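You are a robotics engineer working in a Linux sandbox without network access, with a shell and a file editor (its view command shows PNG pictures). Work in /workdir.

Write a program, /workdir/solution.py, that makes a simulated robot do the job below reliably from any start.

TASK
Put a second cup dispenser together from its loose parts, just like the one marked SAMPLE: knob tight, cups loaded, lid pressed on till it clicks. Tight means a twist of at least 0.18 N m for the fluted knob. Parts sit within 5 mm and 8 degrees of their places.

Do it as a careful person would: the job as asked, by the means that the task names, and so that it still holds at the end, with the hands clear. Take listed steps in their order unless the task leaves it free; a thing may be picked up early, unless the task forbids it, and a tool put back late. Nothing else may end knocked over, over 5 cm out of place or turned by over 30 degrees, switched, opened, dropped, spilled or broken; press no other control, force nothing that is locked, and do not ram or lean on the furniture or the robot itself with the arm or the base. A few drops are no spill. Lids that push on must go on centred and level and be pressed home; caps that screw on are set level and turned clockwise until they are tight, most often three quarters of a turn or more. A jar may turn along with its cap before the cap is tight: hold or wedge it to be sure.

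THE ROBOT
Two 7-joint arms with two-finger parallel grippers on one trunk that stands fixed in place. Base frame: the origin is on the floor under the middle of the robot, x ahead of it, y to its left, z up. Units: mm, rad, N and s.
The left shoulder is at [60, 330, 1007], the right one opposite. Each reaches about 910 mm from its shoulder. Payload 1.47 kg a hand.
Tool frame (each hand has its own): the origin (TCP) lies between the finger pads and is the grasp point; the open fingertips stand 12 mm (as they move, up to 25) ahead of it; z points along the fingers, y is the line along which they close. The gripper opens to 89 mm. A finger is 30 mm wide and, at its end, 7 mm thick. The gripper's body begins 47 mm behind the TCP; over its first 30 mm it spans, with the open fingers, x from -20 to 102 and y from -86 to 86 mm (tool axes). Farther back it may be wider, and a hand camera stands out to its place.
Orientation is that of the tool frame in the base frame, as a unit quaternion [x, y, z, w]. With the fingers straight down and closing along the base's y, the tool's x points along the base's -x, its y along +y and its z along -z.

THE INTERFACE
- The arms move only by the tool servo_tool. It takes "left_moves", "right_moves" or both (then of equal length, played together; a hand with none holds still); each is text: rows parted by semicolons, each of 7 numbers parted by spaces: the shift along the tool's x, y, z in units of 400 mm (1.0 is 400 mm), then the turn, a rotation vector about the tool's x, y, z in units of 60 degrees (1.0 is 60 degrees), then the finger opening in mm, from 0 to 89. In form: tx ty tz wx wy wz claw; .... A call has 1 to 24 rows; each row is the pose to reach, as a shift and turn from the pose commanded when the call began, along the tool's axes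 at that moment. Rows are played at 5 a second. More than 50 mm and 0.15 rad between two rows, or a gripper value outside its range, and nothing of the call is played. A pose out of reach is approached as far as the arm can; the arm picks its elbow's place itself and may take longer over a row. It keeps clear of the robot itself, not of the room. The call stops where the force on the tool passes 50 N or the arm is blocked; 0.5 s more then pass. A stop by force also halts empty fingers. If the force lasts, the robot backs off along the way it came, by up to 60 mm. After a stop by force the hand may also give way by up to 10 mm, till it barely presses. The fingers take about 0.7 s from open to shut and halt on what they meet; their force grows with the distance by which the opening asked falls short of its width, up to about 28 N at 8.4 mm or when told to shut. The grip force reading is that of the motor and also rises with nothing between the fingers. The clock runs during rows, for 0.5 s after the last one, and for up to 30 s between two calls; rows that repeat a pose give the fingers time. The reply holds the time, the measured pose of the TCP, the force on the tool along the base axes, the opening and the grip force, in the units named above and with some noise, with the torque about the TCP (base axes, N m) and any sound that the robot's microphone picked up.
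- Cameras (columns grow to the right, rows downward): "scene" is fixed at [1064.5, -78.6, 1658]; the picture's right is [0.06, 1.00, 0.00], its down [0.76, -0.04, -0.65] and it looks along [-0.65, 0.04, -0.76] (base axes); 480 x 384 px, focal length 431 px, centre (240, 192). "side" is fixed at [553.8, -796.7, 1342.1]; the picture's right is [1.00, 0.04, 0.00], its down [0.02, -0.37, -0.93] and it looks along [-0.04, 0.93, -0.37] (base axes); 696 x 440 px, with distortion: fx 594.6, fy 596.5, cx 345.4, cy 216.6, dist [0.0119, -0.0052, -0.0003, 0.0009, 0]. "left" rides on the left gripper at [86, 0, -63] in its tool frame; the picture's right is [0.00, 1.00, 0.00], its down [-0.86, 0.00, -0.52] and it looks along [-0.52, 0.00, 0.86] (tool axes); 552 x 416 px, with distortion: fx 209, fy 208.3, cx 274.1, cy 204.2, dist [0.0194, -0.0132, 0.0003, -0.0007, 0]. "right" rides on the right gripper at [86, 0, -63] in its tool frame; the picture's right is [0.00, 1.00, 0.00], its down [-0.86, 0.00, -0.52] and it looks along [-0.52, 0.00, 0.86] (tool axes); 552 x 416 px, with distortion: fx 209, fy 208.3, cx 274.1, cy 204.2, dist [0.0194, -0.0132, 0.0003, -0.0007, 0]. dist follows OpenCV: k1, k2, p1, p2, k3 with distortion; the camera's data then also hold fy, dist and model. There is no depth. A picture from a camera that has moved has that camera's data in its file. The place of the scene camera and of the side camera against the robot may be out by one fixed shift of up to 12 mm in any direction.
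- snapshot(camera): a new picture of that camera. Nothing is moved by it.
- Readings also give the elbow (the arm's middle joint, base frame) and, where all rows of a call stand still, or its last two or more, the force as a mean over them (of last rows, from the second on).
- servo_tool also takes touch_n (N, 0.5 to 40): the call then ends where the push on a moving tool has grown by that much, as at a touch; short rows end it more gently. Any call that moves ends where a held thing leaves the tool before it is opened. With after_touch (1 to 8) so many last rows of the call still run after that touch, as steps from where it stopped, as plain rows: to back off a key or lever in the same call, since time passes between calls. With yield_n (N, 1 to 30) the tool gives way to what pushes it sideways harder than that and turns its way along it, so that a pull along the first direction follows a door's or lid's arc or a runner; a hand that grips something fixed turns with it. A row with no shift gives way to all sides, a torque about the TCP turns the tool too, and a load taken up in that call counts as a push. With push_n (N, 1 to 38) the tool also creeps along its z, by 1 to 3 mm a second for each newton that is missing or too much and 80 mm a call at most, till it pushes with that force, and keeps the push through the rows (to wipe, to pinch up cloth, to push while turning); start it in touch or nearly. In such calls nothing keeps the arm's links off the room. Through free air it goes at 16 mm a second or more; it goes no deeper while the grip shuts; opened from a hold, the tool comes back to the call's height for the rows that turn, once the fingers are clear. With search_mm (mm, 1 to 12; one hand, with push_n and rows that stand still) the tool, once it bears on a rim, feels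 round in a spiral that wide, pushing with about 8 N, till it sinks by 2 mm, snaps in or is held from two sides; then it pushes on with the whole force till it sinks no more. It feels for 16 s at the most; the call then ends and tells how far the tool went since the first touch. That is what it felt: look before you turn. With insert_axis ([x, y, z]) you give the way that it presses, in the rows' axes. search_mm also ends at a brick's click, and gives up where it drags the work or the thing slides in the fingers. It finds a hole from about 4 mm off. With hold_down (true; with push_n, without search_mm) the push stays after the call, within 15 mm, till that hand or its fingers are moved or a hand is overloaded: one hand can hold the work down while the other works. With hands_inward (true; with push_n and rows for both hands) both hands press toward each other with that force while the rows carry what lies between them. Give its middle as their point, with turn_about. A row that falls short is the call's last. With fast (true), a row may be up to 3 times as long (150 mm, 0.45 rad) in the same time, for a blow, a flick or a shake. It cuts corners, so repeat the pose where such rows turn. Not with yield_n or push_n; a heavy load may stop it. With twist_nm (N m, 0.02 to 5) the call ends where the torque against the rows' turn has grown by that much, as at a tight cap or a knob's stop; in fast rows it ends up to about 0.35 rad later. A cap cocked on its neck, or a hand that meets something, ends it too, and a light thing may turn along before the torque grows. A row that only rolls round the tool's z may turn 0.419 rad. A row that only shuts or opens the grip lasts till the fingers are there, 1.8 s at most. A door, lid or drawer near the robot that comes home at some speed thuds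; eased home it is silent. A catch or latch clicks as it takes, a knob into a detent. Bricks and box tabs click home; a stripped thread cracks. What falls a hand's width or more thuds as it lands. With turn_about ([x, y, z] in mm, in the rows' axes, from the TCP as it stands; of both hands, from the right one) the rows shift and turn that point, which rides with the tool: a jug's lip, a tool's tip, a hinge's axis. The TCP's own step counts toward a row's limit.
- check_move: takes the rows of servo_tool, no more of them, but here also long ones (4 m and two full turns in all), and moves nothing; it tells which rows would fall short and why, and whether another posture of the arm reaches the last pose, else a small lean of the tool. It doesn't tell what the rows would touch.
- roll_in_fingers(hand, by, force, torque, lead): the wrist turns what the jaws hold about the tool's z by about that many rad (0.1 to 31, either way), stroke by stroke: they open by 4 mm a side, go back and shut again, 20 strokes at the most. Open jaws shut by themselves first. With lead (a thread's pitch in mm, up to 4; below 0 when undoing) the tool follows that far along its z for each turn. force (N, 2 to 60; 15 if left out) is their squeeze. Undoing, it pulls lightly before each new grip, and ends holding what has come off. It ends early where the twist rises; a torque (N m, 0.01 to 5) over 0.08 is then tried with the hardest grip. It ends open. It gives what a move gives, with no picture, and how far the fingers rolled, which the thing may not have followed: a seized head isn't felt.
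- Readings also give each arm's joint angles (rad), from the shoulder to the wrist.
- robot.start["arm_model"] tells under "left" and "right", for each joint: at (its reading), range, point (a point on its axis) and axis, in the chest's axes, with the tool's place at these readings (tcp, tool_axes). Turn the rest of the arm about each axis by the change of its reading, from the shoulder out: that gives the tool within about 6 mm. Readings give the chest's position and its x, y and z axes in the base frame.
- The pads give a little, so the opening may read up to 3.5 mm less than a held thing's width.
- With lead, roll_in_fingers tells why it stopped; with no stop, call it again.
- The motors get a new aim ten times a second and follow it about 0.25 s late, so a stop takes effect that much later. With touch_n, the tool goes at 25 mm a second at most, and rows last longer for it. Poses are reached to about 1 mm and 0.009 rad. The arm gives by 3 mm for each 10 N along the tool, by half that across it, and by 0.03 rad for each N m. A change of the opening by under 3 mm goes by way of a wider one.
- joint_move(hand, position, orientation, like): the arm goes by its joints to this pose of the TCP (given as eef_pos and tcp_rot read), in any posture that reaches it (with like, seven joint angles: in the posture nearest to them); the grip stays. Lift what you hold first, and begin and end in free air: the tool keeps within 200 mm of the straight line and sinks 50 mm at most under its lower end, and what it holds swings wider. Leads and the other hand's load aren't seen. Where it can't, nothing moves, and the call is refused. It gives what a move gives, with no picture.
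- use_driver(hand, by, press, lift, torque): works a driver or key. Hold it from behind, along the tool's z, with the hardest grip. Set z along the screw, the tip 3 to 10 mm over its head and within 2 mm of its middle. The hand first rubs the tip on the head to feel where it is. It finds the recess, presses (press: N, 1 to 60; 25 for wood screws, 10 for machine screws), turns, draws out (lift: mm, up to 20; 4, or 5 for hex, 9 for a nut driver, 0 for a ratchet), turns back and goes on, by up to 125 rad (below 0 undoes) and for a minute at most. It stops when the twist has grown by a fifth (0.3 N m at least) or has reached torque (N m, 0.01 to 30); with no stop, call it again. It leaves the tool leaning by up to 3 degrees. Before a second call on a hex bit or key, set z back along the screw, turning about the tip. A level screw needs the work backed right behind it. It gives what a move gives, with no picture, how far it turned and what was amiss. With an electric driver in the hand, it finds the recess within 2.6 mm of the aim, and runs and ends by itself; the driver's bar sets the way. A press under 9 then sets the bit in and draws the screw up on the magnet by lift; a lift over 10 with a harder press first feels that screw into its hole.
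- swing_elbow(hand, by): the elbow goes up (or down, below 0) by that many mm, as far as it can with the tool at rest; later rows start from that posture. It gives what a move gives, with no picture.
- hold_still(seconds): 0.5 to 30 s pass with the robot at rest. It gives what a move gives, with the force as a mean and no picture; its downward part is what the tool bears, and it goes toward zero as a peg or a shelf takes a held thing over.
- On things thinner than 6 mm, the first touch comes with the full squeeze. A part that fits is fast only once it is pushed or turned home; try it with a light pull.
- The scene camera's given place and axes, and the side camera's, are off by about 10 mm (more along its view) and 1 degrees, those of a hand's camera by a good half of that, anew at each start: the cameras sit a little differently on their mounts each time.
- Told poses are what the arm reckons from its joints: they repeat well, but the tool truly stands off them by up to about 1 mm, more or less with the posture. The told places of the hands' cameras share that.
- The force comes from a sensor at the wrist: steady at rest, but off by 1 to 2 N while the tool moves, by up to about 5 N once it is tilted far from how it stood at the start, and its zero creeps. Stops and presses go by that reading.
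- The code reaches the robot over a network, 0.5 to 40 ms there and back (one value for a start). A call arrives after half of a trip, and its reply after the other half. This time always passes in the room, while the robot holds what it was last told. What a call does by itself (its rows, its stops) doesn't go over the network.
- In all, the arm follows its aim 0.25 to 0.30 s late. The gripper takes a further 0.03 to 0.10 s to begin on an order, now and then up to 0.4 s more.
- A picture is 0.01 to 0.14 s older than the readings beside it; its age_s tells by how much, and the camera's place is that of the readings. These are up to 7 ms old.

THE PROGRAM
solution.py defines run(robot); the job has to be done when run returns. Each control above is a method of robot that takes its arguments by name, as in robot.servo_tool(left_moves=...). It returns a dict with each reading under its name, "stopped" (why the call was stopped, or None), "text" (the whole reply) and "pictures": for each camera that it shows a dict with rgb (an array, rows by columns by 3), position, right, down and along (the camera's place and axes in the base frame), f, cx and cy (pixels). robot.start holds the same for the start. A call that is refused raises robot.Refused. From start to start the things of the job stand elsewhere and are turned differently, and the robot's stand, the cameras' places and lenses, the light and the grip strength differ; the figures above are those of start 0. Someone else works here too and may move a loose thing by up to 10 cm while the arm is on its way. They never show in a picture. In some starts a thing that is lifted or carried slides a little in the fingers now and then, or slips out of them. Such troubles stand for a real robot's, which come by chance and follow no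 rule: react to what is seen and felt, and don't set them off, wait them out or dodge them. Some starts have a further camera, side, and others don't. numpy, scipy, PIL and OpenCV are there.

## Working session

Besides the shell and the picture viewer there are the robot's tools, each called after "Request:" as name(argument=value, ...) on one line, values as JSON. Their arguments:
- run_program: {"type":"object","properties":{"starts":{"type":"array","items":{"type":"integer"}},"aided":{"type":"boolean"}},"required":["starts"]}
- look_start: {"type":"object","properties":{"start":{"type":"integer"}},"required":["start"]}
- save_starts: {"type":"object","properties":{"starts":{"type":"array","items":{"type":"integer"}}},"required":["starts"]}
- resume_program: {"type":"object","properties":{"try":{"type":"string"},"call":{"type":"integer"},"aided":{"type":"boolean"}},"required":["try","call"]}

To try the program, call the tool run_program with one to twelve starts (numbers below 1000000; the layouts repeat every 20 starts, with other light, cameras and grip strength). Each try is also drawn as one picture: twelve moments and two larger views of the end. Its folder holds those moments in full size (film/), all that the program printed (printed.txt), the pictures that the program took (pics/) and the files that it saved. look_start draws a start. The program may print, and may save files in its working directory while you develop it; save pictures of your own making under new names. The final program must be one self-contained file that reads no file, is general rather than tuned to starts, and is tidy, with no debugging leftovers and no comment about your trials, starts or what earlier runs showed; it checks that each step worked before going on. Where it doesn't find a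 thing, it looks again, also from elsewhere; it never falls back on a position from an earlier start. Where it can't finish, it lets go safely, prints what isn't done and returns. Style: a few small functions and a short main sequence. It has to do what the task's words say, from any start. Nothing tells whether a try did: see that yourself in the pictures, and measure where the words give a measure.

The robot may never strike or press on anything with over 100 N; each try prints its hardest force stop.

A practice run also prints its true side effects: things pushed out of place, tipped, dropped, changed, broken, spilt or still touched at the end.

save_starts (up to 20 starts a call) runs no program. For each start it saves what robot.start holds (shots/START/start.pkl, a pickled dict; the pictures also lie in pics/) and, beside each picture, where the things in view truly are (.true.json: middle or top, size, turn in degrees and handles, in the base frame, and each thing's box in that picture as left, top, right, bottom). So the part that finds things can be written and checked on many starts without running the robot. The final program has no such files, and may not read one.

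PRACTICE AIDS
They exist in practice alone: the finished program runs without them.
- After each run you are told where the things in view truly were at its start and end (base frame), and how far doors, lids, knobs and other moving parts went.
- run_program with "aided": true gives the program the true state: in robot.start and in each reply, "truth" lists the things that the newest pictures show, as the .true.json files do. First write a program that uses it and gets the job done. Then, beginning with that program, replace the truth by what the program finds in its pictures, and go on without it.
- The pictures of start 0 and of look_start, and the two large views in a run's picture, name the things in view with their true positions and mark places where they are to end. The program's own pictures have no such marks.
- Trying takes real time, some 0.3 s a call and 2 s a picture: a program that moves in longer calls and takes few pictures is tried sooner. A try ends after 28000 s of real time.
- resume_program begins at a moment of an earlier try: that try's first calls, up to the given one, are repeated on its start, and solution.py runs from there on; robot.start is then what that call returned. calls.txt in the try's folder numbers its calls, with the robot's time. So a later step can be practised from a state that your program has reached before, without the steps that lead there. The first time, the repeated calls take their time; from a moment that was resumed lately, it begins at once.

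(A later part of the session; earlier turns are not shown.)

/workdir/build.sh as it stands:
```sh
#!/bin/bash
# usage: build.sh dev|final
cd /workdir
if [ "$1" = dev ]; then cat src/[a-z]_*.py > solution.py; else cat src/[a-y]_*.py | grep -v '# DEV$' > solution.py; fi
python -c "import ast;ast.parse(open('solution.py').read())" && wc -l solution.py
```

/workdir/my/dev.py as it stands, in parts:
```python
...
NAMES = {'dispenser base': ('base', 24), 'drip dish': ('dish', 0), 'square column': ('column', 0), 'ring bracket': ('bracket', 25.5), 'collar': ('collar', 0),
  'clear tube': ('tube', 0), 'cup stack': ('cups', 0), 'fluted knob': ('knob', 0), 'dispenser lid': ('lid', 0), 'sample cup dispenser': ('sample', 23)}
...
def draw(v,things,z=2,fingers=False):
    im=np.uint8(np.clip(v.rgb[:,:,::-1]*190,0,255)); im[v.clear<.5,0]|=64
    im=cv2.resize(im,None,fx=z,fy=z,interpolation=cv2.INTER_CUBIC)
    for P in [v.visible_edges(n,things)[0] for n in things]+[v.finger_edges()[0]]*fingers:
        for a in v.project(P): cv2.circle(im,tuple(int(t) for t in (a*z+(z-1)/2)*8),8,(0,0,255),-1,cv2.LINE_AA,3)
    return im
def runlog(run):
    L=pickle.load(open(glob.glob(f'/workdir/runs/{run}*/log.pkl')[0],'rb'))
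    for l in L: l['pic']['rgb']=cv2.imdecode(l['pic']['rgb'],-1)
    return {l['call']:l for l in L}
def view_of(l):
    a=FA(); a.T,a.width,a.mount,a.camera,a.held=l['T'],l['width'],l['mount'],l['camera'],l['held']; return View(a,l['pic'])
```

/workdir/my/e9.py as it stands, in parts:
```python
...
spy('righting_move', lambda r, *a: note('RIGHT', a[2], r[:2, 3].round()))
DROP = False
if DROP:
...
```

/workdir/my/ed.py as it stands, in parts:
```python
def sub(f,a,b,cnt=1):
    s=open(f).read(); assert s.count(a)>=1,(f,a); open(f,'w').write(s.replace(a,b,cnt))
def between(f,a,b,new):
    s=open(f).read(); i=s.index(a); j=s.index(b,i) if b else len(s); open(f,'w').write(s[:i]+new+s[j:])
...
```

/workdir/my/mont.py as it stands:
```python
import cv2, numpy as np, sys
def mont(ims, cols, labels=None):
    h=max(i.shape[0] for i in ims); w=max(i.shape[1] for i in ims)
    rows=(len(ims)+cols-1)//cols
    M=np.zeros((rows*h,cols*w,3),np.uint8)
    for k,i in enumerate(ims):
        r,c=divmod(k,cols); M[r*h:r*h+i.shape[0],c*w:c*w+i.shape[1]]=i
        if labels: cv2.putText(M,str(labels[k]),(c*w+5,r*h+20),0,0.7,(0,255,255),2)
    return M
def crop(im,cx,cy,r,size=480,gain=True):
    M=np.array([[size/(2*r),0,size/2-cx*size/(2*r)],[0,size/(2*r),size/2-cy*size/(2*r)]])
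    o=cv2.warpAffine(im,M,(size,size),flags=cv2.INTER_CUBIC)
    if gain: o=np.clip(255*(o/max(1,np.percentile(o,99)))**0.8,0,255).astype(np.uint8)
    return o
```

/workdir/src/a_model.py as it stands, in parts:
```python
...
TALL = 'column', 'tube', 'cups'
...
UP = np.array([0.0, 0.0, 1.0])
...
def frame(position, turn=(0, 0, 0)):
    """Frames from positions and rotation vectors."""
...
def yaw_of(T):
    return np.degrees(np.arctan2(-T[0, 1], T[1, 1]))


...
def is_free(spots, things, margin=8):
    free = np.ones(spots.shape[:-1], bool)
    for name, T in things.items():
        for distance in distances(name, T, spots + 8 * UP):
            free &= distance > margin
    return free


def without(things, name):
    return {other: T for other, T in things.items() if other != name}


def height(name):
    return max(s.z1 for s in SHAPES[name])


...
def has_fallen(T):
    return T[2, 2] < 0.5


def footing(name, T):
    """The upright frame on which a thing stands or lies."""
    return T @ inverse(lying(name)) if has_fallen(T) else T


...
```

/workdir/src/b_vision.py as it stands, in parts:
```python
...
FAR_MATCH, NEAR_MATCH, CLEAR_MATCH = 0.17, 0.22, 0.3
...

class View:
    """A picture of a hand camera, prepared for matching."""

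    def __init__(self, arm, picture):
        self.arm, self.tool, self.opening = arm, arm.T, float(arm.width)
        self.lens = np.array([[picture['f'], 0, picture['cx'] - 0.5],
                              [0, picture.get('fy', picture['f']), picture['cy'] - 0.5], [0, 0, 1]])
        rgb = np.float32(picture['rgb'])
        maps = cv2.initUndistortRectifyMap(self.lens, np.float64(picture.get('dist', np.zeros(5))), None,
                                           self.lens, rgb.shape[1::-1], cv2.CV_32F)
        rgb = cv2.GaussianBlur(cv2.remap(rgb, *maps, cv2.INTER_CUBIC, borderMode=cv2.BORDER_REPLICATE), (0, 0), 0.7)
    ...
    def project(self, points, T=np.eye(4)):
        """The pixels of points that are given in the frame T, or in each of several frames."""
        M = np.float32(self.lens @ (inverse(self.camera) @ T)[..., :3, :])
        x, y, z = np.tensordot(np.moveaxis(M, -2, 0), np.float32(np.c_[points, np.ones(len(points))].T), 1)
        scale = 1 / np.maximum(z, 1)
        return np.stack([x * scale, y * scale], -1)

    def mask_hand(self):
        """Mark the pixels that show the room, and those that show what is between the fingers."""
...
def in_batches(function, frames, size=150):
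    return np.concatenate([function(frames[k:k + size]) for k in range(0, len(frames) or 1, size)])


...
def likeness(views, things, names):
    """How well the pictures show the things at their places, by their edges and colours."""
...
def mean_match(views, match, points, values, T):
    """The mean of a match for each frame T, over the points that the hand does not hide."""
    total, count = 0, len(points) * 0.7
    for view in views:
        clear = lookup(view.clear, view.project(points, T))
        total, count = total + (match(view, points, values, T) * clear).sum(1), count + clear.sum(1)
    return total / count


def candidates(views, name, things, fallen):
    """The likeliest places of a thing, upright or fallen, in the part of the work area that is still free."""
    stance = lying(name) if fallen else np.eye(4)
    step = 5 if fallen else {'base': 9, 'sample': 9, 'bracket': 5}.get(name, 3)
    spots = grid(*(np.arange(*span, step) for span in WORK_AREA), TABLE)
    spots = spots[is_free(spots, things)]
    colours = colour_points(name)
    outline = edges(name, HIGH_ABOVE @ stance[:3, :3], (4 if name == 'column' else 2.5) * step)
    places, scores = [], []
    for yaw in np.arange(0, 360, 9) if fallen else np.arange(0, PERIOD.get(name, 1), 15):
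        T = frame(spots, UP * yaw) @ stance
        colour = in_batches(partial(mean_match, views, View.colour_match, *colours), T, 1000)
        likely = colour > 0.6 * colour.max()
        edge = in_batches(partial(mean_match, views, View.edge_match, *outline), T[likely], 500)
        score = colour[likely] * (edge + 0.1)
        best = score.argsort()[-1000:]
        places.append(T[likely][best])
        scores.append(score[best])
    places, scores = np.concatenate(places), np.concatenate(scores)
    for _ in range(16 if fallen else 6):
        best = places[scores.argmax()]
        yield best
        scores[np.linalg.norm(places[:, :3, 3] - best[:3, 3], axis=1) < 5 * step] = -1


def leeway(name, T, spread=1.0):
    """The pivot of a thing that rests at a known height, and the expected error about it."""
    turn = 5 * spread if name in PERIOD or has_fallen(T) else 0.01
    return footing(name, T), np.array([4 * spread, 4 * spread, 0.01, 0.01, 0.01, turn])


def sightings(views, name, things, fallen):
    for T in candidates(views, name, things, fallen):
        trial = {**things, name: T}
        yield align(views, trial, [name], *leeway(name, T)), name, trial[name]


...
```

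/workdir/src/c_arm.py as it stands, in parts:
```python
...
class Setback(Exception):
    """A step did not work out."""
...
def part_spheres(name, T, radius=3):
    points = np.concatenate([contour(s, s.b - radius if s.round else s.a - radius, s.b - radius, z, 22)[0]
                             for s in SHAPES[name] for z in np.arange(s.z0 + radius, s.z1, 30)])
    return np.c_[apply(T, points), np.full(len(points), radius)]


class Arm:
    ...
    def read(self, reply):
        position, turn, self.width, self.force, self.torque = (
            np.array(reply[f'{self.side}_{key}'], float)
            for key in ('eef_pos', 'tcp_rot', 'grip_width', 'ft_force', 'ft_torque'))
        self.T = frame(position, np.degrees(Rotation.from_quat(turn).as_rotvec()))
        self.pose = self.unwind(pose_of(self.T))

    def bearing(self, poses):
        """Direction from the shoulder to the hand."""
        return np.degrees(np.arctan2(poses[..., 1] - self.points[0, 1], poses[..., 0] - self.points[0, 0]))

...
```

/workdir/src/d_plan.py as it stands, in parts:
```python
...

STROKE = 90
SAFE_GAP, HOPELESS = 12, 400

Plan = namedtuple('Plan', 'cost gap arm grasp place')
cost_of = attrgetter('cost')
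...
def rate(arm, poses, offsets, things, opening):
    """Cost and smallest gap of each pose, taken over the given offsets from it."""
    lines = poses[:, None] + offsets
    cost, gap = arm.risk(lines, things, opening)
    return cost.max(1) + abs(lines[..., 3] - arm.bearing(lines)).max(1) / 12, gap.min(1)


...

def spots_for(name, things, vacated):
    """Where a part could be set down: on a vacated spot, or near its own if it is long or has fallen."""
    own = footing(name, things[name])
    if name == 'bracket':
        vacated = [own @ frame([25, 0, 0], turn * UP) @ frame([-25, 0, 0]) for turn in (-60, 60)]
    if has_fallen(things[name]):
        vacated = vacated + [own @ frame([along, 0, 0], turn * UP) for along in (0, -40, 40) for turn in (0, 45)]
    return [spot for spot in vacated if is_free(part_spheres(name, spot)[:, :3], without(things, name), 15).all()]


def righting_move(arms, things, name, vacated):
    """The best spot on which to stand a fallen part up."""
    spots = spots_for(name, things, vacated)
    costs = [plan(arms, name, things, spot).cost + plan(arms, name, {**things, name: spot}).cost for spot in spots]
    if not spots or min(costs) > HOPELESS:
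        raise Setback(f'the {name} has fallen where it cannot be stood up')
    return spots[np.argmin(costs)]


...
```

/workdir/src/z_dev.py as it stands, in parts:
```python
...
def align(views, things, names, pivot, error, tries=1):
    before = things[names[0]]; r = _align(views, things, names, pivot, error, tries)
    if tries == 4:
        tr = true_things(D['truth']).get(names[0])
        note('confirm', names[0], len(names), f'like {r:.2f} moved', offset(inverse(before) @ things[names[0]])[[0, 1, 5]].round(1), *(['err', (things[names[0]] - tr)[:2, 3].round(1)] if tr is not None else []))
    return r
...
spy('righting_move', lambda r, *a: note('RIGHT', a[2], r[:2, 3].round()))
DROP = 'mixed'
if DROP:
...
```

```bash
cd /workdir && cat src/e_job.py; cat my/ed.py; cat my/dev.py; cat my/t28.py
```

```text
# ---------------------------------------------------------------- the job

ATTEMPTS = 10
# The knob's thread pitch, the angle between its lobes, and its width at most with each pad on two lobes.
PITCH, FLUTE, FLAT_WIDTH = 1.0, 45, 27.0
# The twist in N m that the knob is to get, and the least that is accepted.
TIGHT, ENOUGH = 0.25, 0.22
FIRM_GRIP, SLID_GRIP = np.array([1, 0.5, 1, 0.01, 0.3, 0.01]), np.array([6, 0.5, 5, 0.01, 5, 0.01])
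SEARCH_ORDER = (('base', 'sample'), ('bracket', 'tube', 'knob', 'cups'), ('collar', 'lid', 'dish', 'column'))
# Poses of the left hand; the right one mirrors them.
LOOKOUTS = np.array([(420, 190, 1250, -90, 30), (450, 150, 1250, 0, 30)])
LOOKOUT_SHIFTS = np.array([(0, 0, 0, 0, 0), (-50, 70, 0, 0, 0), (30, -60, 0, 0, 0)])
PARKED = np.array([250, 400, 1270, 0, 0])


class Job:
    """The arms, where things stand, and what is left to do."""

    def __init__(self, robot):
        self.arms = [Arm(robot, 'left'), Arm(robot, 'right')]
        self.first_views = [View(arm, robot.start['pictures'][arm.side]) for arm in self.arms]
        self.things, self.vacated, self.origin = {}, [], None
        self.todo, self.assembly, self.not_fast = list(STEPS), ['base'], {'knob', 'lid'}


def mirrored(pose, arm):
    return pose * [1, arm.sign, 1, arm.sign, 1]


def park(arm, things):
    if abs(arm.pose - mirrored(PARKED, arm)).max() > 5:
        arm.travel(mirrored(PARKED, arm), things)


def look_around(job, shift):
    views = []
    for arm in job.arms:
        for pose in LOOKOUTS + shift:
            arm.travel(mirrored(pose, arm), job.things, OPEN)
            views.append(arm.look())
        park(arm, job.things)
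    return views


def confirm(views, things, names, threshold):
    """Refine the place of a thing, with those that it carries. Tell whether it shows there."""
    name, fits = names[0], []
    for spread in (1, 3):
        trial = dict(things)
        fits.append((align(views, trial, names, *leeway(name, things[name], spread), tries=4), trial))
        if fits[-1][0] > CLEAR_MATCH:
            break
    score, trial = max(fits, key=itemgetter(0))
    if score > threshold:
        things.update(trial)
    return score > threshold


def is_seated(views, things, name, expected):
    """Whether a part shows better in its seat than on the table, with some credit if it was put there."""
    on_table = likeness(views, things, [name]) if name in things else FAR_MATCH
    return likeness(views, {**things, name: seat(name, things)}, [name]) + FAR_MATCH * expected > on_table


def survey(job, attempt):
    """Look over the table, from other places each time, and find what is not where it was."""
    views = look_around(job, LOOKOUT_SHIFTS[attempt % len(LOOKOUT_SHIFTS)])
    things, current, calibrate = job.things, job.todo[0], bool(job.first_views)
    views, job.first_views = views + job.first_views, []
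    for arm in job.arms * calibrate:
        find_mount([view for view in views if view.arm is arm])
    built = [name for name in job.assembly if name != current]
    if current in job.assembly:
        things.pop(current, None)
    for names in [built] + [[name] for name in job.todo]:
        if names[0] in things and not confirm(views, things, names, FAR_MATCH):
            for name in names:
                del things[name]
    for names in SEARCH_ORDER:
        search(views, things, [name for name in names if name not in things])
        if 'base' not in things:
            raise Setback('the base is not to be seen')
        things.update({name: seat(name, things) for name in built[1:]})
        if calibrate:
            groups = [([name], *leeway(name, T)) for name, T in without(things, 'sample').items()]
            fit(views, things, groups, (3, 2, 2), calibrate)
    job.assembly = built + [current] if is_seated(views, things, current, current in job.assembly) else built
    things.update({name: seat(name, things) for name in job.assembly[1:]})
    for name in SHAPES:
        if name not in things:
            raise Setback(f'the {name} is not to be seen')


def take_hold(job, names, way):
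    """Look from close by at a part, the last of the things that stand together, and grip it."""
    arm, grasp, name, things = way.arm, way.grasp, names[-1], job.things
    for other in job.arms:
        if other is not arm:
            park(other, things)
    arm.tried[name].append(grasp)
    arm.travel(raised(grasp, hover_height(name)), things, opening_for(name, 24))
    for _ in range(2):
        before = yaw_of(things[name])
        if not confirm([arm.look()], things, names, NEAR_MATCH):
            raise Setback(f'the {name} is not where it was')
        grasp = grasp_poses(name, things[name], [grasp[3] + wrap(yaw_of(things[name]) - before)], grasp[4])[0]
        arm.go_to(raised(grasp, clear_height(name)))
    if arm.move(grasp, step=5, touch_n=6):
        raise Setback(f'the hand met something on its way to the {name}')
    arm.grip(0)
    arm.heard = ''
    if abs(arm.width - STEPS[name].width) > 4:
        raise Setback(f'the fingers did not get hold of the {name}')


def pick_up(job, name, way):
    arm = way.arm
    take_hold(job, [name], way)
    job.origin = job.things.pop(name), way.grasp[3]
    in_tool = inverse(arm.T) @ job.origin[0]
    arm.held = name, frame([0, -in_tool[1, 3], 0]) @ in_tool
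    arm.go_to(raised(arm.pose, hover_height(name)))


def check_grip(arm, view, things):
    """See how the part now sits in the fingers. Return all things' places, with the part's."""
    name, in_tool = arm.held
    pads = view.tool @ frame([0, 0, fingertip(view.opening) - 8])
    firm, *slides = ({**things, name: frame(-drop * UP) @ view.tool @ in_tool} for drop in (0, 0, SLIDE / 2, SLIDE))
    fit([view], firm, [([name], pads, FIRM_GRIP)], (3, 2, 2))
    for scene in slides:
        align([view], scene, [name], pads, SLID_GRIP, tries=8)
    slid = max(slides, key=lambda scene: evidence([view], scene, [name]))
    scene = slid if evidence([view], slid, [name]) > 1.3 * evidence([view], firm, [name]) else firm
    note('grip', name, *[x for s in (firm, slid) for x in (offset(inverse(pads) @ s[name] @ inverse(view.tool @ in_tool) @ pads)[[0, 1, 2, 4]].round(1), round(evidence([view], s, [name])[0]))], 'SLID' * (scene is slid))  # DEV
    arm.held = name, inverse(view.tool) @ scene[name]
    return scene


def holding_pose(arm, target, heading):
    """The pose near this heading that sets the held part upright on the target."""
    name, in_tool = arm.held
    yaw = heading + yaw_of(tool_frames(np.zeros(5)) @ in_tool)
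    if name in PERIOD:
        yaw += wrap(yaw_of(target) - yaw, PERIOD[name])
    return arm.unwind(pose_of(frame(target[:3, 3], yaw * UP) @ inverse(in_tool)))


def viewpoint(arm, above, things):
    """A pose above and behind the seat, from which the camera sees past the held part."""
    back = np.array([np.cos(np.radians(above[3])), np.sin(np.radians(above[3])), 0, 0, 0])
    by, up = grid((45, 30, 15, 0), (10, 25, 45, 65)).T
    poses = raised(above, up) - np.outer(by, back)
    return poses[(arm.risk(poses, things, float(arm.width), arm.held)[0] - 2 * by + 0.75 * abs(up - 25)).argmin()]


def aim(job, arm, name, heading):
    """Carry the part over its seat, measuring both. Return where it is to rest."""
    things, on, clear = job.things, STEPS[name].on, entry_height(name) + 12
    above = raised(holding_pose(arm, seat(name, things, 'rest'), heading), clear)
    arm.travel(viewpoint(arm, above, things), things)
    view = arm.look()
    scene = check_grip(arm, view, things)
    if not confirm([view], scene, job.assembly, NEAR_MATCH):
        raise Setback('the base is not where it was')
    things.update(without(scene, name))
    fit([view], scene, [([on], *leeway(on, scene[on], 0.35))], (2, 1.5, 1.5))
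    target = scene[on] @ inverse(things[on]) @ seat(name, things, 'rest')
    above = raised(holding_pose(arm, target, heading), clear)
    arm.go_to(raised(above, max(0, arm.pose[2] - above[2])), above)
    check_grip(arm, arm.look(), things)
    note('target', name, target[:3, 3].round(1), round(yaw_of(target), 1), 'base', things['base'][:3, 3].round(1), round(yaw_of(things['base']), 1))  # DEV
    return target


def lower(arm, level, force=6, step=4):
    """Go straight down toward a level, until the part bears with this force."""
    arm.move(raised(arm.pose, level - 2 * force - arm.pose[2]), step=step, touch_n=force)


def insert(job, arm, name, heading):
    """Lower the held part into its seat, easing it on if it sticks. If it fails, aim again and feel for the way."""
    for feel in (False, False, True, True):
        target = aim(job, arm, name, heading)
        pose, entry = holding_pose(arm, target, heading), entry_height(name)
        inside = pose[2] + np.clip(entry / 2, 2.5, 5)
        arm.go_to(raised(pose, entry + 5))
        lower(arm, pose[2])
        for force in (11, 16):
            if inside < arm.pose[2] < pose[2] + entry - 1.5:
                note('stuck', name, round(arm.pose[2] - pose[2], 1))  # DEV
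                lower(arm, pose[2], force, step=3)
        if feel and arm.pose[2] > inside:
            arm.send([arm.T] * 8, push_n=8, search_mm=4, insert_axis=list(-arm.T[2, :3]))
            lower(arm, pose[2])
        note('inserted', name, round(arm.pose[2] - pose[2], 1))  # DEV
        if arm.pose[2] < inside:
            return target
        arm.go_to(raised(arm.pose, pose[2] + entry + 35 - arm.pose[2]))
    raise Setback(f'the {name} does not go in')


def release(arm, name):
    arm.held = None
    arm.grip(opening_for(name, 14))
    arm.go_to(raised(arm.pose, clear_height(name) + 5))


def set_down(job, arm, spot, heading):
    name = arm.held[0]
    arm.travel(raised(holding_pose(arm, spot, heading), hover_height(name)), job.things)
    check_grip(arm, arm.look(), job.things)
    pose = holding_pose(arm, spot, heading)
    arm.go_to(raised(pose, 15))
    lower(arm, pose[2])
    job.things[name] = frame(spot[:3, 3], yaw_of(arm.T @ arm.held[1]) * UP)
    release(arm, name)


def knob_frames(grasp, angles, press=0):
    """Tool frames turned clockwise about the stud from a grasp (knob, heading, tilt), and lowered by press."""
    knob, heading, tilt = grasp
    return tool_frames(raised(grasp_poses('knob', knob, heading - np.array(angles), tilt), -press))


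def regrip(arm, grasp, angle):
    """Take the knob anew at this angle. Return the twist that the open hand reads."""
    arm.grip(opening_for('knob', 15))
    arm.send(knob_frames(grasp, np.linspace(grasp[1] - arm.pose[3], angle, 6)[1:]), fast=True)
    free = arm.torque[2]
    arm.send(knob_frames(grasp, [angle] * 3), [arm.opening, arm.opening, 0])
    if abs(arm.width - STEPS['knob'].width) > 4:
        raise Setback('the knob is not on its stud')
    return free


def pull_tight(arm, grasp, press=7):
    """Turn the knob on in small steps, holding the dispenser down by it. Tell whether it came tight."""
    start = (grasp[1] - arm.pose[3]) % FLUTE
    free, highest = regrip(arm, grasp, start), 0
    frames = knob_frames(grasp, start + np.arange(0, 80, 3), press)
    for before, T in zip([arm.T, *frames], frames):
        arm.send([T] * 3, start=before)
        twist = arm.torque[2] - free
        highest = max(highest, twist)
        if twist > TIGHT or highest > max(ENOUGH, twist + 0.02):
            break
    arm.send([frame((press - 2) * UP) @ arm.T])
    note('tight', round(highest, 2))  # DEV
    return highest > ENOUGH


def tighten(arm, knob, way, bottom):
    """Run the knob down its thread stroke by stroke until it is tight."""
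    for _ in range(40):
        grasp = knob, *way.place[3:]
        regrip(arm, grasp, 0)
        sweep = STROKE - FLUTE / 3 * (arm.width > FLAT_WIDTH)
        stroke = knob_frames(grasp, np.linspace(0, sweep, 13)[1:], press=2)
        if arm.send(stroke, twist_nm=0.12)['stopped'] and pull_tight(arm, grasp):
            return
        knob = frame(-UP * np.clip(knob[2, 3] - bottom, 0, PITCH * sweep / 360)) @ knob
    raise Setback('the knob does not come tight')


def press_home(arm):
    for force in (18, 24, 30):
        if 'snap' not in arm.heard:
            lower(arm, arm.pose[2], force, step=2.5)
    if 'snap' not in arm.heard:
        raise Setback('the lid does not click')


def install(job, name):
    """Bring a part to its seat, make it fast and check the result. What is done already is left out."""
    way, things = plan(job.arms, name, job.things), job.things
    arm = way.arm
    if name not in job.assembly:
        pick_up(job, name, way)
        place = insert(job, arm, name, way.place[3])
        arm.held, things[name] = None, seat(name, things)
        job.assembly.append(name)
        job.vacated.append(job.origin[0])
    elif name in job.not_fast:
        take_hold(job, job.assembly, way._replace(grasp=way.place))
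        place = seat(name, things, 'rest')
    else:
        return
    if name == 'knob':
        tighten(arm, place, way, things[name][2, 3])
    if name == 'lid':
        press_home(arm)
    job.not_fast.discard(name)
    release(arm, name)
    view, scene = arm.look(), things if name == 'knob' else dict(things)
    if not confirm([view], scene, job.assembly, FAR_MATCH) or likeness([view], scene, [name]) < 0.1:
        raise Setback(f'the {name} does not show in its place')
    note('done', name, round(likeness([view], scene, [name]), 2))  # DEV


def relocate(job, name, spot):
    way = plan(job.arms, name, job.things, spot)
    pick_up(job, name, way)
    job.origin = spot, way.place[3]
    set_down(job, way.arm, *job.origin)
    way.arm.tried[name].pop()


def make_room(job):
    """Stand up what has fallen over, and move a part that would cramp a later step."""
    loose = [name for name in job.todo if name not in job.assembly]
    for name in loose:
        if has_fallen(job.things[name]):
            relocate(job, name, righting_move(job.arms, job.things, name, job.vacated))
    move = clearing_move(job.arms, job.things, loose, job.vacated)
    if move:
        relocate(job, *move)


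def let_go(job):
    """Put back what a hand holds, and bring the hands clear."""
    for arm in job.arms:
        if arm.held:
            set_down(job, arm, *job.origin)
        if not arm.opening:
            arm.grip(min(OPEN, arm.width + 14))
        park(arm, job.things)


def run(robot):
    job = Job(robot)
    for attempt in range(ATTEMPTS + 1):
        try:
            if attempt:
                let_go(job)
            if job.todo and attempt < ATTEMPTS:
                survey(job, attempt)
                while job.todo:
                    make_room(job)
                    install(job, job.todo[0])
                    job.todo.pop(0)
                let_go(job)
            break
        except (Setback, robot.Refused) as setback:
            print('Setback:', setback)
            note('SETBACK', setback)  # DEV
    print('Not done: ' + ', '.join(job.todo) if job.todo else 'The dispenser is assembled.')
def sub(f,a,b,cnt=1):
    s=open(f).read(); assert s.count(a)>=1,(f,a); open(f,'w').write(s.replace(a,b,cnt))
def between(f,a,b,new):
    s=open(f).read(); i=s.index(a); j=s.index(b,i) if b else len(s); open(f,'w').write(s[:i]+new+s[j:])
A,B,C,D,E,Z=['/workdir/src/'+n+'.py' for n in('a_model','b_vision','c_arm','d_plan','e_job','z_dev')]
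import pickle,time,sys,glob,json
sys.path.insert(0,'/workdir/my')
from mont import *
exec(''.join(open(f).read() for f in sorted(glob.glob('/workdir/src/[a-y]_*.py'))))
note=print
np.set_printoptions(suppress=True,precision=2,linewidth=160)
NAMES = {'dispenser base': ('base', 24), 'drip dish': ('dish', 0), 'square column': ('column', 0), 'ring bracket': ('bracket', 25.5), 'collar': ('collar', 0),
  'clear tube': ('tube', 0), 'cup stack': ('cups', 0), 'fluted knob': ('knob', 0), 'dispenser lid': ('lid', 0), 'sample cup dispenser': ('sample', 23)}
def true_things(truth):
    out = {}
    for t in truth:
        if t['name'] in NAMES:
            n, off = NAMES[t['name']]
            out[n] = frame([*t['centre'][:2], t['foot_top_z'][0]], UP*(t['yaw'] + 90)) @ frame([-off, 0, 0])
    return out
class FA:
    def __init__(s): s.mount=np.eye(4); s.camera=nudge(np.array([86.1,0,-62.9,-24.4,-24.4,87.57]))
def mkviews(L,arms=None):
    arms=arms or {'left':FA(),'right':FA()}; V=[]
    for l in L:
        a=arms[l['cam']]; a.T=l['T']; a.width=l['width']; V.append(View(a,l['pic']))
    return V,arms
def layout(i):
    th=[]
    for c in ['scene','side','left','right']:
        try: th+=json.load(open(f'/workdir/shots/{i%20}/pics/000_{c}.true.json'))['things']
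        except FileNotFoundError: pass
    return true_things(th)
def logged_survey(i):
    L=pickle.load(open(glob.glob(f'/workdir/runs/01[01]_start{i}/log.pkl')[0],'rb'))
    return (*mkviews(L),layout(i))
class FR:
    def __init__(s,i): s.start=pickle.load(open(f'/workdir/shots/{i}/start.pkl','rb'))
def draw(v,things,z=2,fingers=False):
    im=np.uint8(np.clip(v.rgb[:,:,::-1]*190,0,255)); im[v.clear<.5,0]|=64
    im=cv2.resize(im,None,fx=z,fy=z,interpolation=cv2.INTER_CUBIC)
    for P in [v.visible_edges(n,things)[0] for n in things]+[v.finger_edges()[0]]*fingers:
        for a in v.project(P): cv2.circle(im,tuple(int(t) for t in (a*z+(z-1)/2)*8),8,(0,0,255),-1,cv2.LINE_AA,3)
    return im
def runlog(run):
    L=pickle.load(open(glob.glob(f'/workdir/runs/{run}*/log.pkl')[0],'rb'))
    for l in L: l['pic']['rgb']=cv2.imdecode(l['pic']['rgb'],-1)
    return {l['call']:l for l in L}
def view_of(l):
    a=FA(); a.T,a.width,a.mount,a.camera,a.held=l['T'],l['width'],l['mount'],l['camera'],l['held']; return View(a,l['pic'])
# lying search on logged surveys: run call name
exec(open('my/dev.py').read())
a=sys.argv[1:]; IM=[]
for run,call,name in zip(a[::3],a[1::3],a[2::3]):
    L=list(runlog(run).values()); i=[j for j,l in enumerate(L) if l['call']>=int(call)][0]
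    V=[view_of(l) for l in L[i:i+4]]; tr={}
    for l in L[i:i+4]: tr.update({t['name']:t for t in l['truth']})
    th=without(L[i+4]['things'] if i+4<len(L) else L[i]['things'],name)
    print([t for t in tr.values() if NAMES.get(t['name'],[0])[0]==name])
    for fallen in (False,True):
        t0=time.process_time(); S=list(sightings(V,name,th,fallen))
        print(fallen,int(time.process_time()-t0),'s',[(round(s,2),footing(name,T)[:2,3].round(1),round(yaw_of(T),1)) for s,_,T in S])
    T=max(S,key=itemgetter(0))[2]
    for v in V:
        im=draw(v,{**th,name:T},3); u=v.project(np.array([[0,0,height(name)/2]]),T)[0]*3
        IM.append(crop(im,*u,160,450))
cv2.imwrite('my/a.png',mont(IM,4))
```

```bash
cd /workdir && cat > my/e1.py <<'EOF'
exec(open('my/ed.py').read())
sub(Z,"DROP = 'mixed'","DROP = False")
sub(B,"""    total, count = 0, len(points) * 0.7
""","""    total, count = np.zeros(len(T)), len(points) * 0.7
""")
sub(B,"def candidates(views, name, things, fallen):","def candidates(views, name, things, fallen, before):")
sub(B,"""        score = colour[likely] * (edge + 0.1)
""","""        if fallen:
            edge -= in_batches(partial(mean_match, before.views, View.edge_match, *outline), T[likely], 500).clip(0)
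        score = colour[likely] * (edge + 0.1)
""")
between(B,"def sightings(",None,'''def sightings(views, name, things, fallen, before):
    """Places of a thing with their likeness. What looked like it before it could be there does not count."""
    for T in candidates(views, name, things, fallen, before):
        trial = {**things, name: T}
        score = align(views, trial, [name], *leeway(name, T))
        if fallen or is_free(T[:3, 3], before.things):
            score -= max(0, likeness(before.views, trial, [name]))
        yield score, name, trial[name]


def search(views, things, names, before):
    """Add those of the named things that the pictures show on the table, the surest first."""
    finds = []
    for name in names:
        upright = list(sightings(views, name, things, False, before))
        finds += upright
        if name in TALL and before.views and max(map(itemgetter(0), upright)) < CLEAR_MATCH:
            finds += sightings(views, name, things, True, before)
    for score, name, T in sorted(finds, key=itemgetter(0), reverse=True):
        if score > FAR_MATCH and name not in things and is_free(footing(name, T)[:3, 3], things):
            things[name] = T
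''')
sub(B,'''

class View:''','''
Survey = namedtuple('Survey', 'views things')


class View:''')
sub(E,"""        self.things, self.vacated, self.origin = {}, [], None
""","""        self.things, self.vacated, self.origin, self.before = {}, [], None, Survey([], {})
""")
sub(E,"search(views, things, [name for name in names if name not in things])","search(views, things, [name for name in names if name not in things], job.before)")
sub(E,"""            raise Setback(f'the {name} is not to be seen')
""","""            raise Setback(f'the {name} is not to be seen')
    if not job.before.views:
        job.before = Survey(views, dict(things))
""")
sub(E,"righting_move(job.arms, job.things, name, job.vacated))","righting_move(job.arms, job.things, name, job.vacated + [job.before.things[name]]))")
between(D,"def spots_for(","def righting_move",'''def spots_for(name, things, vacated):
    """Where a part could be set down: on a vacated spot, or turned on its own if it is long."""
    if name == 'bracket':
        vacated = [things[name] @ frame([25, 0, 0], turn * UP) @ frame([-25, 0, 0]) for turn in (-60, 60)]
    if name == 'column' and has_fallen(things[name]):
        vacated = [spot @ frame([0, 0, 0], turn * UP) for spot in vacated for turn in (0, 30, 60)]
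    return [spot for spot in vacated if is_free(part_spheres(name, spot)[:, :3], without(things, name), 15).all()]


''')
sub(D,"""    return cost.max(1) + abs(lines[..., 3] - arm.bearing(lines)).max(1) / 12, gap.min(1)
""","""    twist = abs(lines[..., 3] - arm.bearing(lines)).max(1)
    return cost.max(1) + twist / np.where(poses[:, 4] > STEEP, 1, 12), gap.min(1)
""")
sub(D,"""STROKE = 90
""","""STROKE = 90
# Beyond this tilt the wrist hangs low, so it is kept on the robot's side of the hand.
STEEP = 55
""")
EOF
python my/e1.py && ./build.sh dev
cat > my/t28.py <<'EOF'
# lying search on logged surveys: run call name
exec(open('my/dev.py').read())
a=sys.argv[1:]; IM=[]
for run,call,name in zip(a[::3],a[1::3],a[2::3]):
    L=list(runlog(run).values()); i=[j for j,l in enumerate(L) if l['call']>=int(call)][0]
    V=[view_of(l) for l in L[i:i+4]]; tr={}
    B4=[view_of(l) for l in L[:4]]
    for v,l in zip(B4,L): v.arm.mount=[w for w,m in zip(V,L[i:i+4]) if m['cam']==l['cam']][0].arm.mount; v.mask_hand()
    before=Survey(B4,L[4]['things'])
    for l in L[i:i+4]: tr.update({t['name']:t for t in l['truth']})
    th=without(L[i+4]['things'] if i+4<len(L) else L[i]['things'],name)
    print(run,call,[(t['centre'],t['yaw'],t.get('tilt')) for t in tr.values() if NAMES.get(t['name'],[0])[0]==name])
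    for fallen in (False,True)[:1+(name in TALL)]:
        t0=time.process_time(); S=list(sightings(V,name,th,fallen,before)); S.sort(key=itemgetter(0),reverse=True)
        print(fallen,int(time.process_time()-t0),'s',[(round(s,2),footing(name,T)[:2,3].round().tolist(),round(yaw_of(T))) for s,_,T in S[:5]])
    T=max(S,key=itemgetter(0))[2]
    for v in V:
        im=draw(v,{**th,name:T},3); u=v.project(np.array([[0,0,height(name)/2]]),T)[0]*3
        IM.append(crop(im,*u,160,450))
cv2.imwrite('my/a.png',mont(IM,4))
EOF
for s in 76 77 78 79 80 81 82 83 84 85; do echo "== $s"; grep -v ' t=' runs/019_start$s/dev.txt | grep -E 'DROP|TILTED|SETBACK' | cut -c1-150 | head -8; done
```

```text
1297 solution.py
== 76
 18  224 DROP dish row 4 height 93
 19  227 SETBACK test drop
 30  299 TILTED drip dish [373.0, 107.0, 909.0] -106.0 180 est [373.2 106.1] 0 False
 55  396 DROP column row 2 height 116
 56  399 SETBACK test drop
 67  496 TILTED drip dish [431.0, 19.0, 925.0] -95.0 180 est [430.8  18.2] -48 False
 67  496 TILTED square column [603.0, -102.0, 929.0] -31.0 90 est [294.2  30.2] -45 True
 74  546 SETBACK the fingers did not get hold of the column
== 77
 18  219 DROP dish row 2 height 129
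 19  221 SETBACK test drop
 70  466 DROP column row 1 height 87
 71  468 SETBACK test drop
 82  562 TILTED square column [339.0, -359.0, 11.0] -29.0 90 est [ 409.8 -155. ] 135 True
 86  595 SETBACK the column is not where it was
 97  635 TILTED square column [339.0, -359.0, 11.0] -29.0 90 est [ 404.8 -150.2] 135 True
105  659 SETBACK the fingers did not get hold of the column
== 78
 18  290 DROP dish row 4 height 128
 19  293 SETBACK test drop
 30  336 TILTED drip dish [498.0, 15.0, 929.0] 16.0 10 est [ 673.8 -234.4] 0 False
 32  360 SETBACK the dish is not where it was
 43  406 TILTED drip dish [498.0, 15.0, 929.0] 16.0 10 est [ 672.3 -227.7] 0 False
 46  434 SETBACK the dish is not where it was
 57  484 TILTED drip dish [498.0, 15.0, 929.0] 16.0 10 est [ 673.6 -228.1] 0 False
 59  510 SETBACK the dish is not where it was
== 79
 32  349 DROP dish row 2 height 128
 33  351 SETBACK test drop
 85  566 DROP column row 3 height 116
 86  569 SETBACK test drop
 97  676 TILTED square column [547.0, 39.0, 941.0] -83.0 93 est [313.1 -59.9] -45 True
104  720 SETBACK the fingers did not get hold of the column
116  771 TILTED square column [547.0, 39.0, 941.0] -83.0 93 est [313.9 -60.7] -45 True
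123  809 SETBACK the fingers did not get hold of the column
== 80
 18  250 DROP dish row 1 height 93
 19  252 SETBACK test drop
 71  484 DROP column row 5 height 99
 72  487 SETBACK test drop
 83  544 TILTED square column [638.0, 5.0, 938.0] -61.0 117 est [313.5 -60. ] -45 True
 90  586 SETBACK the fingers did not get hold of the column
102  631 TILTED square column [638.0, 5.0, 938.0] -61.0 117 est [323.8 -69.6] -45 True
109  657 SETBACK the fingers did not get hold of the column
== 81
 53  385 DROP column lean 35
 53  385 SETBACK test drop
 64  496 TILTED square column [490.0, -99.0, 911.0] -49.0 90 est [490.6 -99.9] -139 True
 80  574 SETBACK the column is not where it was
 91  682 TILTED square column [-354.0, -1204.0, 11.0] -50.0 90 est [359.3 -35. ] 135 True
 98  728 SETBACK the fingers did not get hold of the column
111  781 TILTED square column [-354.0, -1204.0, 11.0] -50.0 90 est [354.5 -30.7] 135 True
118  817 SETBACK the fingers did not get hold of the column
== 82
 12  245 SETBACK the dish is not where it was
 31  321 DROP dish row 5 height 130
 32  324 SETBACK test drop
 45  418 SETBACK the dish is not where it was
 56  462 SETBACK the dish is not to be seen
 66  502 SETBACK the dish is not to be seen
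 79  594 SETBACK the dish is not where it was
 94  678 SETBACK the dish is not where it was
== 83
 18  228 DROP dish row 3 height 128
 19  231 SETBACK test drop
 56  402 DROP column row 3 height 116
 57  404 SETBACK test drop
 68  513 TILTED square column [653.0, 129.0, 911.0] 131.0 90 est [339.  -14.5] 135 True
 70  554 SETBACK the column is not where it was
 81  594 TILTED square column [653.0, 129.0, 911.0] 131.0 90 est [338.4 -15. ] 135 True
 83  612 SETBACK the column is not where it was
== 84
 18  251 DROP dish row 3 height 130
 19  253 SETBACK test drop
 30  322 TILTED drip dish [506.0, 116.0, 936.0] 54.0 84 est [ 755.7 -225.4] 0 False
 30  322 SETBACK the collar is not to be seen
 40  374 TILTED drip dish [506.0, 116.0, 936.0] 54.0 84 est [ 756.6 -227.2] 0 False
 42  426 SETBACK the dish is not where it was
 53  476 TILTED drip dish [506.0, 116.0, 936.0] 54.0 84 est [ 755.2 -225.5] 0 False
 55  544 SETBACK the dish is not where it was
== 85
 55  399 DROP column lean 35
 55  399 SETBACK test drop
 66  502 TILTED square column [668.0, -5.0, 911.0] -128.0 90 est [595.  299.4] 135 True
 67  527 SETBACK the left arm was stopped in row 21 (left hand): the force on the tool passed its limit at 50 N (the readings are from after the stop)
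 78  567 TILTED square column [668.0, -5.0, 911.0] -128.0 90 est [614.3 311.7] 135 True
 84  592 SETBACK the hand met something on its way to the column
 95  642 TILTED square column [668.0, -5.0, 911.0] -128.0 90 est [612.  314.8] 135 True
102  677 SETBACK the fingers did not get hold of the column
```

```bash
cd /workdir && export OMP_NUM_THREADS=1 OPENBLAS_NUM_THREADS=1; (python my/t28.py 019_start81 55 column 019_start83 58 column 019_start83 72 column 019_start85 56 column 019_start85 68 column 018_start70 264 tube > my/o1.txt 2>&1 &  python my/t28.py 019_start77 72 column 019_start76 57 column 019_start79 87 column 019_start80 73 column 019_start78 20 dish 019_start84 32 dish 019_start77 20 dish 019_start80 20 dish > my/o2.txt 2>&1; wait); cat my/o1.txt my/o2.txt
```

```text
019_start81 55 [([490.0, -99.0, 911.0], -49.0, 90)]
False 4 s [(np.float64(0.18), [619.0, -348.0], 59), (np.float64(0.18), [645.0, -366.0], 60), (np.float64(0.17), [634.0, -357.0], 59), (np.float64(0.11), [659.0, -348.0], 59), (np.float64(0.1), [409.0, -266.0], 45)]
True 17 s [(np.float64(0.53), [491.0, -100.0], -139), (np.float64(0.52), [491.0, -100.0], -139), (np.float64(0.51), [504.0, -88.0], 41), (np.float64(0.28), [445.0, -140.0], -138), (np.float64(0.18), [335.0, -405.0], 135)]
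019_start83 58 [([653.0, 129.0, 911.0], 131.0, 90)]
False 5 s [(np.float64(0.09), [667.0, 94.0], 45), (np.float64(0.08), [714.0, 30.0], 29), (np.float64(0.08), [683.0, 27.0], 76), (np.float64(0.05), [739.0, -156.0], 74), (np.float64(0.03), [709.0, -216.0], 45)]
True 17 s [(np.float64(0.27), [279.0, -153.0], 90), (np.float64(0.22), [280.0, -55.0], -90), (np.float64(0.21), [279.0, -85.0], 90), (np.float64(0.18), [656.0, 236.0], -45), (np.float64(0.12), [314.0, 10.0], -45)]
019_start83 72 [([653.0, 129.0, 911.0], 131.0, 90)]
False 5 s [(np.float64(0.0), [732.0, -155.0], 0), (np.float64(0.0), [403.0, -81.0], 45), (np.float64(-0.0), [761.0, -168.0], 45), (np.float64(-0.0), [453.0, -204.0], 45), (np.float64(-0.02), [675.0, 97.0], 30)]
True 17 s [(np.float64(0.33), [632.0, 111.0], 41), (np.float64(0.31), [641.0, 119.0], 42), (np.float64(0.2), [634.0, 142.0], 41), (np.float64(0.2), [651.0, 156.0], 41), (np.float64(0.2), [633.0, 141.0], -140)]
019_start85 56 [([668.0, -5.0, 911.0], -128.0, 90)]
False 4 s [(np.float64(0.11), [442.0, -308.0], 45), (np.float64(0.11), [492.0, 296.0], 45), (np.float64(0.1), [411.0, -276.0], 45), (np.float64(0.1), [519.0, 246.0], 45), (np.float64(0.08), [385.0, 69.0], 46)]
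True 17 s [(np.float64(0.32), [664.0, -34.0], -97), (np.float64(0.17), [489.0, -300.0], 135), (np.float64(0.14), [420.0, 226.0], 46), (np.float64(0.12), [375.0, -315.0], 45), (np.float64(0.12), [595.0, 299.0], 135)]
019_start85 68 [([668.0, -5.0, 911.0], -128.0, 90)]
False 5 s [(np.float64(0.06), [704.0, 236.0], 47), (np.float64(0.06), [719.0, 257.0], 60), (np.float64(0.05), [580.0, -196.0], 15), (np.float64(0.05), [577.0, -177.0], 1), (np.float64(0.03), [566.0, -170.0], 59)]
True 18 s [(np.float64(0.42), [668.0, -5.0], 83), (np.float64(0.34), [646.0, 0.0], 83), (np.float64(0.34), [665.0, -34.0], -97), (np.float64(0.33), [642.0, -34.0], -97), (np.float64(0.3), [649.0, 25.0], 83)]
018_start70 264 [([702.0, 90.0, 930.0], -40.0, 90)]
False 1 s [(np.float64(0.03), [696.0, 88.0], 0), (np.float64(0.02), [492.0, 112.0], 0), (np.float64(0.02), [533.0, 106.0], 0), (np.float64(0.01), [538.0, 70.0], 0), (np.float64(-0.02), [477.0, 108.0], 0)]
True 6 s [(np.float64(0.35), [702.0, 90.0], 51), (np.float64(0.08), [494.0, 101.0], 101), (np.float64(0.06), [539.0, 109.0], 98), (np.float64(0.05), [535.0, -86.0], 136), (np.float64(0.05), [419.0, 20.0], -36)]
019_start77 72 [([339.0, -359.0, 11.0], -29.0, 90)]
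False 5 s [(np.float64(0.09), [712.0, 247.0], 60), (np.float64(0.06), [666.0, -116.0], -1), (np.float64(0.06), [664.0, -50.0], 15), (np.float64(0.03), [674.0, -55.0], 75), (np.float64(0.02), [724.0, -43.0], 59)]
True 17 s [(np.float64(0.2), [282.0, 149.0], -90), (np.float64(0.2), [282.0, -150.0], 90), (np.float64(0.11), [385.0, -178.0], 133), (np.float64(0.11), [205.0, 330.0], -144), (np.float64(0.1), [215.0, -314.0], 144)]
019_start76 57 [([603.0, -102.0, 929.0], -31.0, 90)]
False 5 s [(np.float64(0.08), [819.0, 243.0], 45), (np.float64(0.07), [563.0, -22.0], 30), (np.float64(0.04), [807.0, 230.0], 45), (np.float64(0.03), [378.0, -24.0], 44), (np.float64(0.02), [431.0, 262.0], 60)]
True 17 s [(np.float64(0.28), [586.0, -65.0], 119), (np.float64(0.25), [627.0, -139.0], -63), (np.float64(0.22), [626.0, -139.0], 119), (np.float64(0.15), [640.0, -165.0], 117), (np.float64(0.12), [204.0, -329.0], 144)]
019_start79 87 [([547.0, 39.0, 941.0], -83.0, 93)]
False 5 s [(np.float64(0.09), [696.0, -87.0], 1), (np.float64(0.08), [714.0, 249.0], 60), (np.float64(0.08), [702.0, -35.0], 59), (np.float64(0.07), [704.0, 235.0], 46), (np.float64(0.05), [722.0, -100.0], 42)]
True 17 s [(np.float64(0.21), [552.0, 49.0], 82), (np.float64(0.16), [209.0, -320.0], 144), (np.float64(0.14), [520.0, 14.0], 76), (np.float64(0.1), [404.0, -151.0], 135), (np.float64(0.06), [397.0, -88.0], -34)]
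019_start80 73 [([638.0, 5.0, 938.0], -61.0, 117)]
False 5 s [(np.float64(0.15), [705.0, 238.0], 60), (np.float64(0.11), [716.0, 257.0], 60), (np.float64(0.07), [725.0, -25.0], 59), (np.float64(0.06), [657.0, -90.0], 46), (np.float64(0.03), [672.0, -105.0], 44)]
True 17 s [(np.float64(0.19), [278.0, -149.0], 90), (np.float64(0.12), [209.0, -319.0], 144), (np.float64(0.09), [285.0, 345.0], 38), (np.float64(0.09), [643.0, 31.0], -152), (np.float64(0.05), [673.0, -9.0], 88)]
019_start78 20 [([498.0, 15.0, 929.0], 16.0, 10)]
False 1 s [(np.float64(0.05), [587.0, 277.0], 0), (np.float64(0.05), [419.0, 222.0], 0), (np.float64(0.04), [696.0, -228.0], 0), (np.float64(0.03), [752.0, -237.0], 0), (np.float64(-0.01), [674.0, -234.0], 0)]
019_start84 32 [([506.0, 116.0, 936.0], 54.0, 84)]
False 1 s [(np.float64(0.05), [419.0, 220.0], 0), (np.float64(0.04), [817.0, 52.0], 0), (np.float64(0.03), [760.0, -228.0], 0), (np.float64(0.01), [724.0, -240.0], 0), (np.float64(0.01), [685.0, -240.0], 0)]
019_start77 20 [([365.0, 12.0, 909.0], -69.0, 0)]
False 1 s [(np.float64(0.33), [366.0, 12.0], 0), (np.float64(0.18), [365.0, 22.0], 0), (np.float64(0.17), [377.0, 18.0], 0), (np.float64(0.17), [375.0, 3.0], 0), (np.float64(0.02), [784.0, -107.0], 0)]
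019_start80 20 [([364.0, 79.0, 909.0], -151.0, 0)]
False 1 s [(np.float64(0.34), [363.0, 79.0], 0), (np.float64(0.2), [360.0, 92.0], 0), (np.float64(0.1), [740.0, 257.0], 0), (np.float64(0.06), [829.0, 165.0], 0), (np.float64(0.05), [358.0, 188.0], 0)]
```

```bash
cd /workdir && cat > my/e2.py <<'EOF'
exec(open('my/ed.py').read())
sub(B,"""            finds += sightings(views, name, things, True, before)
""","""            finds += [find for find in sightings(views, name, things, True, before) if find[0] > CLEAR_MATCH]
""")
EOF
python my/e2.py && ./build.sh dev && export OMP_NUM_THREADS=1 OPENBLAS_NUM_THREADS=1 && cat my/mock.py | head -60 && timeout 550 python my/mock.py 2 10 15
```

```text
1297 solution.py
exec(open('my/dev.py').read())
import collections
VERB='-v' in sys.argv
def note(*a):
    if VERB: print(*a)
class Mock:
    class Refused(Exception): pass
    def __init__(s,i):
        s.start=FR(i).start; s.st={k:v for k,v in s.start.items() if k.startswith(('left','right'))}; s.calls=0; s.rows=0; s.turn=0; s.bad=[]; s.gap=collections.defaultdict(lambda:99)
    def servo_tool(s,**k):
        side='left' if 'left_moves' in k else 'right'; arm=[a for a in J.arms if a.side==side][0]
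        rows=np.array([r.split() for r in k[side+'_moves'].split(';')],float); assert len(rows)<=24
        Ts=arm.T@nudge(rows[:,:6]*[400,400,400,60,60,60]); prev=arm.T; stopped=None; heard=''
        for T in Ts:
            o=offset(inverse(prev)@T); f=3 if k.get('fast') else 1; prev=T
            if np.linalg.norm(o[:3])>50*f or np.radians(np.linalg.norm(o[3:]))>.15*f: s.bad.append(('row',o.round(1)))
        poses=arm.unwind([pose_of(T) for T in Ts]); ok=arm.solve(poses)[1]
        if not ok.all(): s.bad.append(('reach',J.todo[:1],poses[~ok][0].round()))
        if not k.keys()&{'touch_n','twist_nm','fast'} and len(rows)>3:
            free=poses[np.linalg.norm(poses[:,:2]-poses[-1,:2],axis=1)>3]; free=free[np.linalg.norm(free[:,:2]-arm.pose[:2],axis=1)>3]
            if len(free):
                g=arm.risk(free,J.things,arm.opening if not arm.held else float(arm.width),arm.held)[1].min(); key=(J.todo[:1] or ['end'])[0]; s.gap[key]=min(s.gap[key],round(max(g,-99)))
        T=Ts[-1]
        if 'touch_n' in k and arm.held: T=frame(UP*2*k['touch_n'])@T; stopped='touch'
        elif k.get('touch_n',0)>10: T=arm.T; heard='snap'; stopped='touch'
        if 'twist_nm' in k:
            s.turn+=1
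            if s.turn>=24: T=Ts[10]; stopped='twist'
        w=rows[-1,6] or STEPS[J.now].width
        tq=s.st[side+'_ft_torque'][2]+.03*(s.turn>=24 and len(rows)==3)
        s.st.update({side+'_eef_pos':T[:3,3],side+'_tcp_rot':Rotation.from_matrix(T[:3,:3]).as_quat(),side+'_grip_width':w,side+'_ft_torque':[0,0,tq]})
        s.calls+=1; s.rows+=len(rows)
        return dict(s.st,stopped=stopped,heard=heard)
Arm.look=lambda s: type('V',(),dict(tool=s.T))()
def survey(job,attempt):
    look_around(job,np.zeros(5))
    if not job.things: job.things.update(layout(I))
confirm=lambda *a:True
likeness=lambda *a:1
fit=lambda *a:0
def check_grip(arm,view,things): return {**things,arm.held[0]:arm.T@arm.held[1]}
_i=Job.__init__
def ini(s,r):
    global J; _i(s,r); J=s
Job.__init__=ini
_t=take_hold
def take_hold(job,names,way):
    job.now=names[-1]; LINE.append(f'{names[-1][:3]} {way.arm.side[0]}{way.grasp[4]:.0f} g{way.gap:.0f}'); _t(job,names,way)
for I in [int(a) for a in sys.argv[1:] if a!='-v']:
    R=Mock(I); LINE=[]; t0=time.process_time(); run(R)
    print(I,' | '.join(LINE),'\n   gaps',dict(R.gap),'calls',R.calls,'rows',R.rows,'cpu',int(time.process_time()-t0),R.bad,flush=True)
The dispenser is assembled.
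2 dis l10 g16 | lid r20 g23 | col l10 g68 | bra l10 g19 | kno r0 g19 | col l10 g17 | tub r30 g27 | cup r30 g22 | lid l20 g20 
   gaps {'dish': 13, 'column': 13, 'bracket': 14, 'knob': 19, 'collar': 11, 'tube': 13, 'cups': 13, 'lid': 13, 'end': 31} calls 231 rows 1389 cpu 39 []
The dispenser is assembled.
10 dis r10 g16 | lid r20 g19 | col l20 g41 | bra r10 g19 | kno l0 g19 | col r20 g18 | tub r30 g28 | cup r30 g28 | lid l20 g20 
   gaps {'dish': 13, 'column': 13, 'bracket': 14, 'knob': 19, 'collar': 13, 'tube': 13, 'cups': 13, 'lid': 13, 'end': 30} calls 230 rows 1340 cpu 40 []
The dispenser is assembled.
15 dis l10 g16 | col r10 g60 | bra r20 g19 | kno r10 g20 | col l20 g18 | tub r30 g34 | cup r30 g28 | lid r20 g20 
   gaps {'dish': 13, 'column': 13, 'bracket': 14, 'knob': 19, 'collar': 13, 'tube': 13, 'cups': 13, 'lid': 13, 'end': 31} calls 217 rows 1281 cpu 26 [('reach', ['knob'], array([ 598.,  -13., 1145.,   90.,   10.]))]
```

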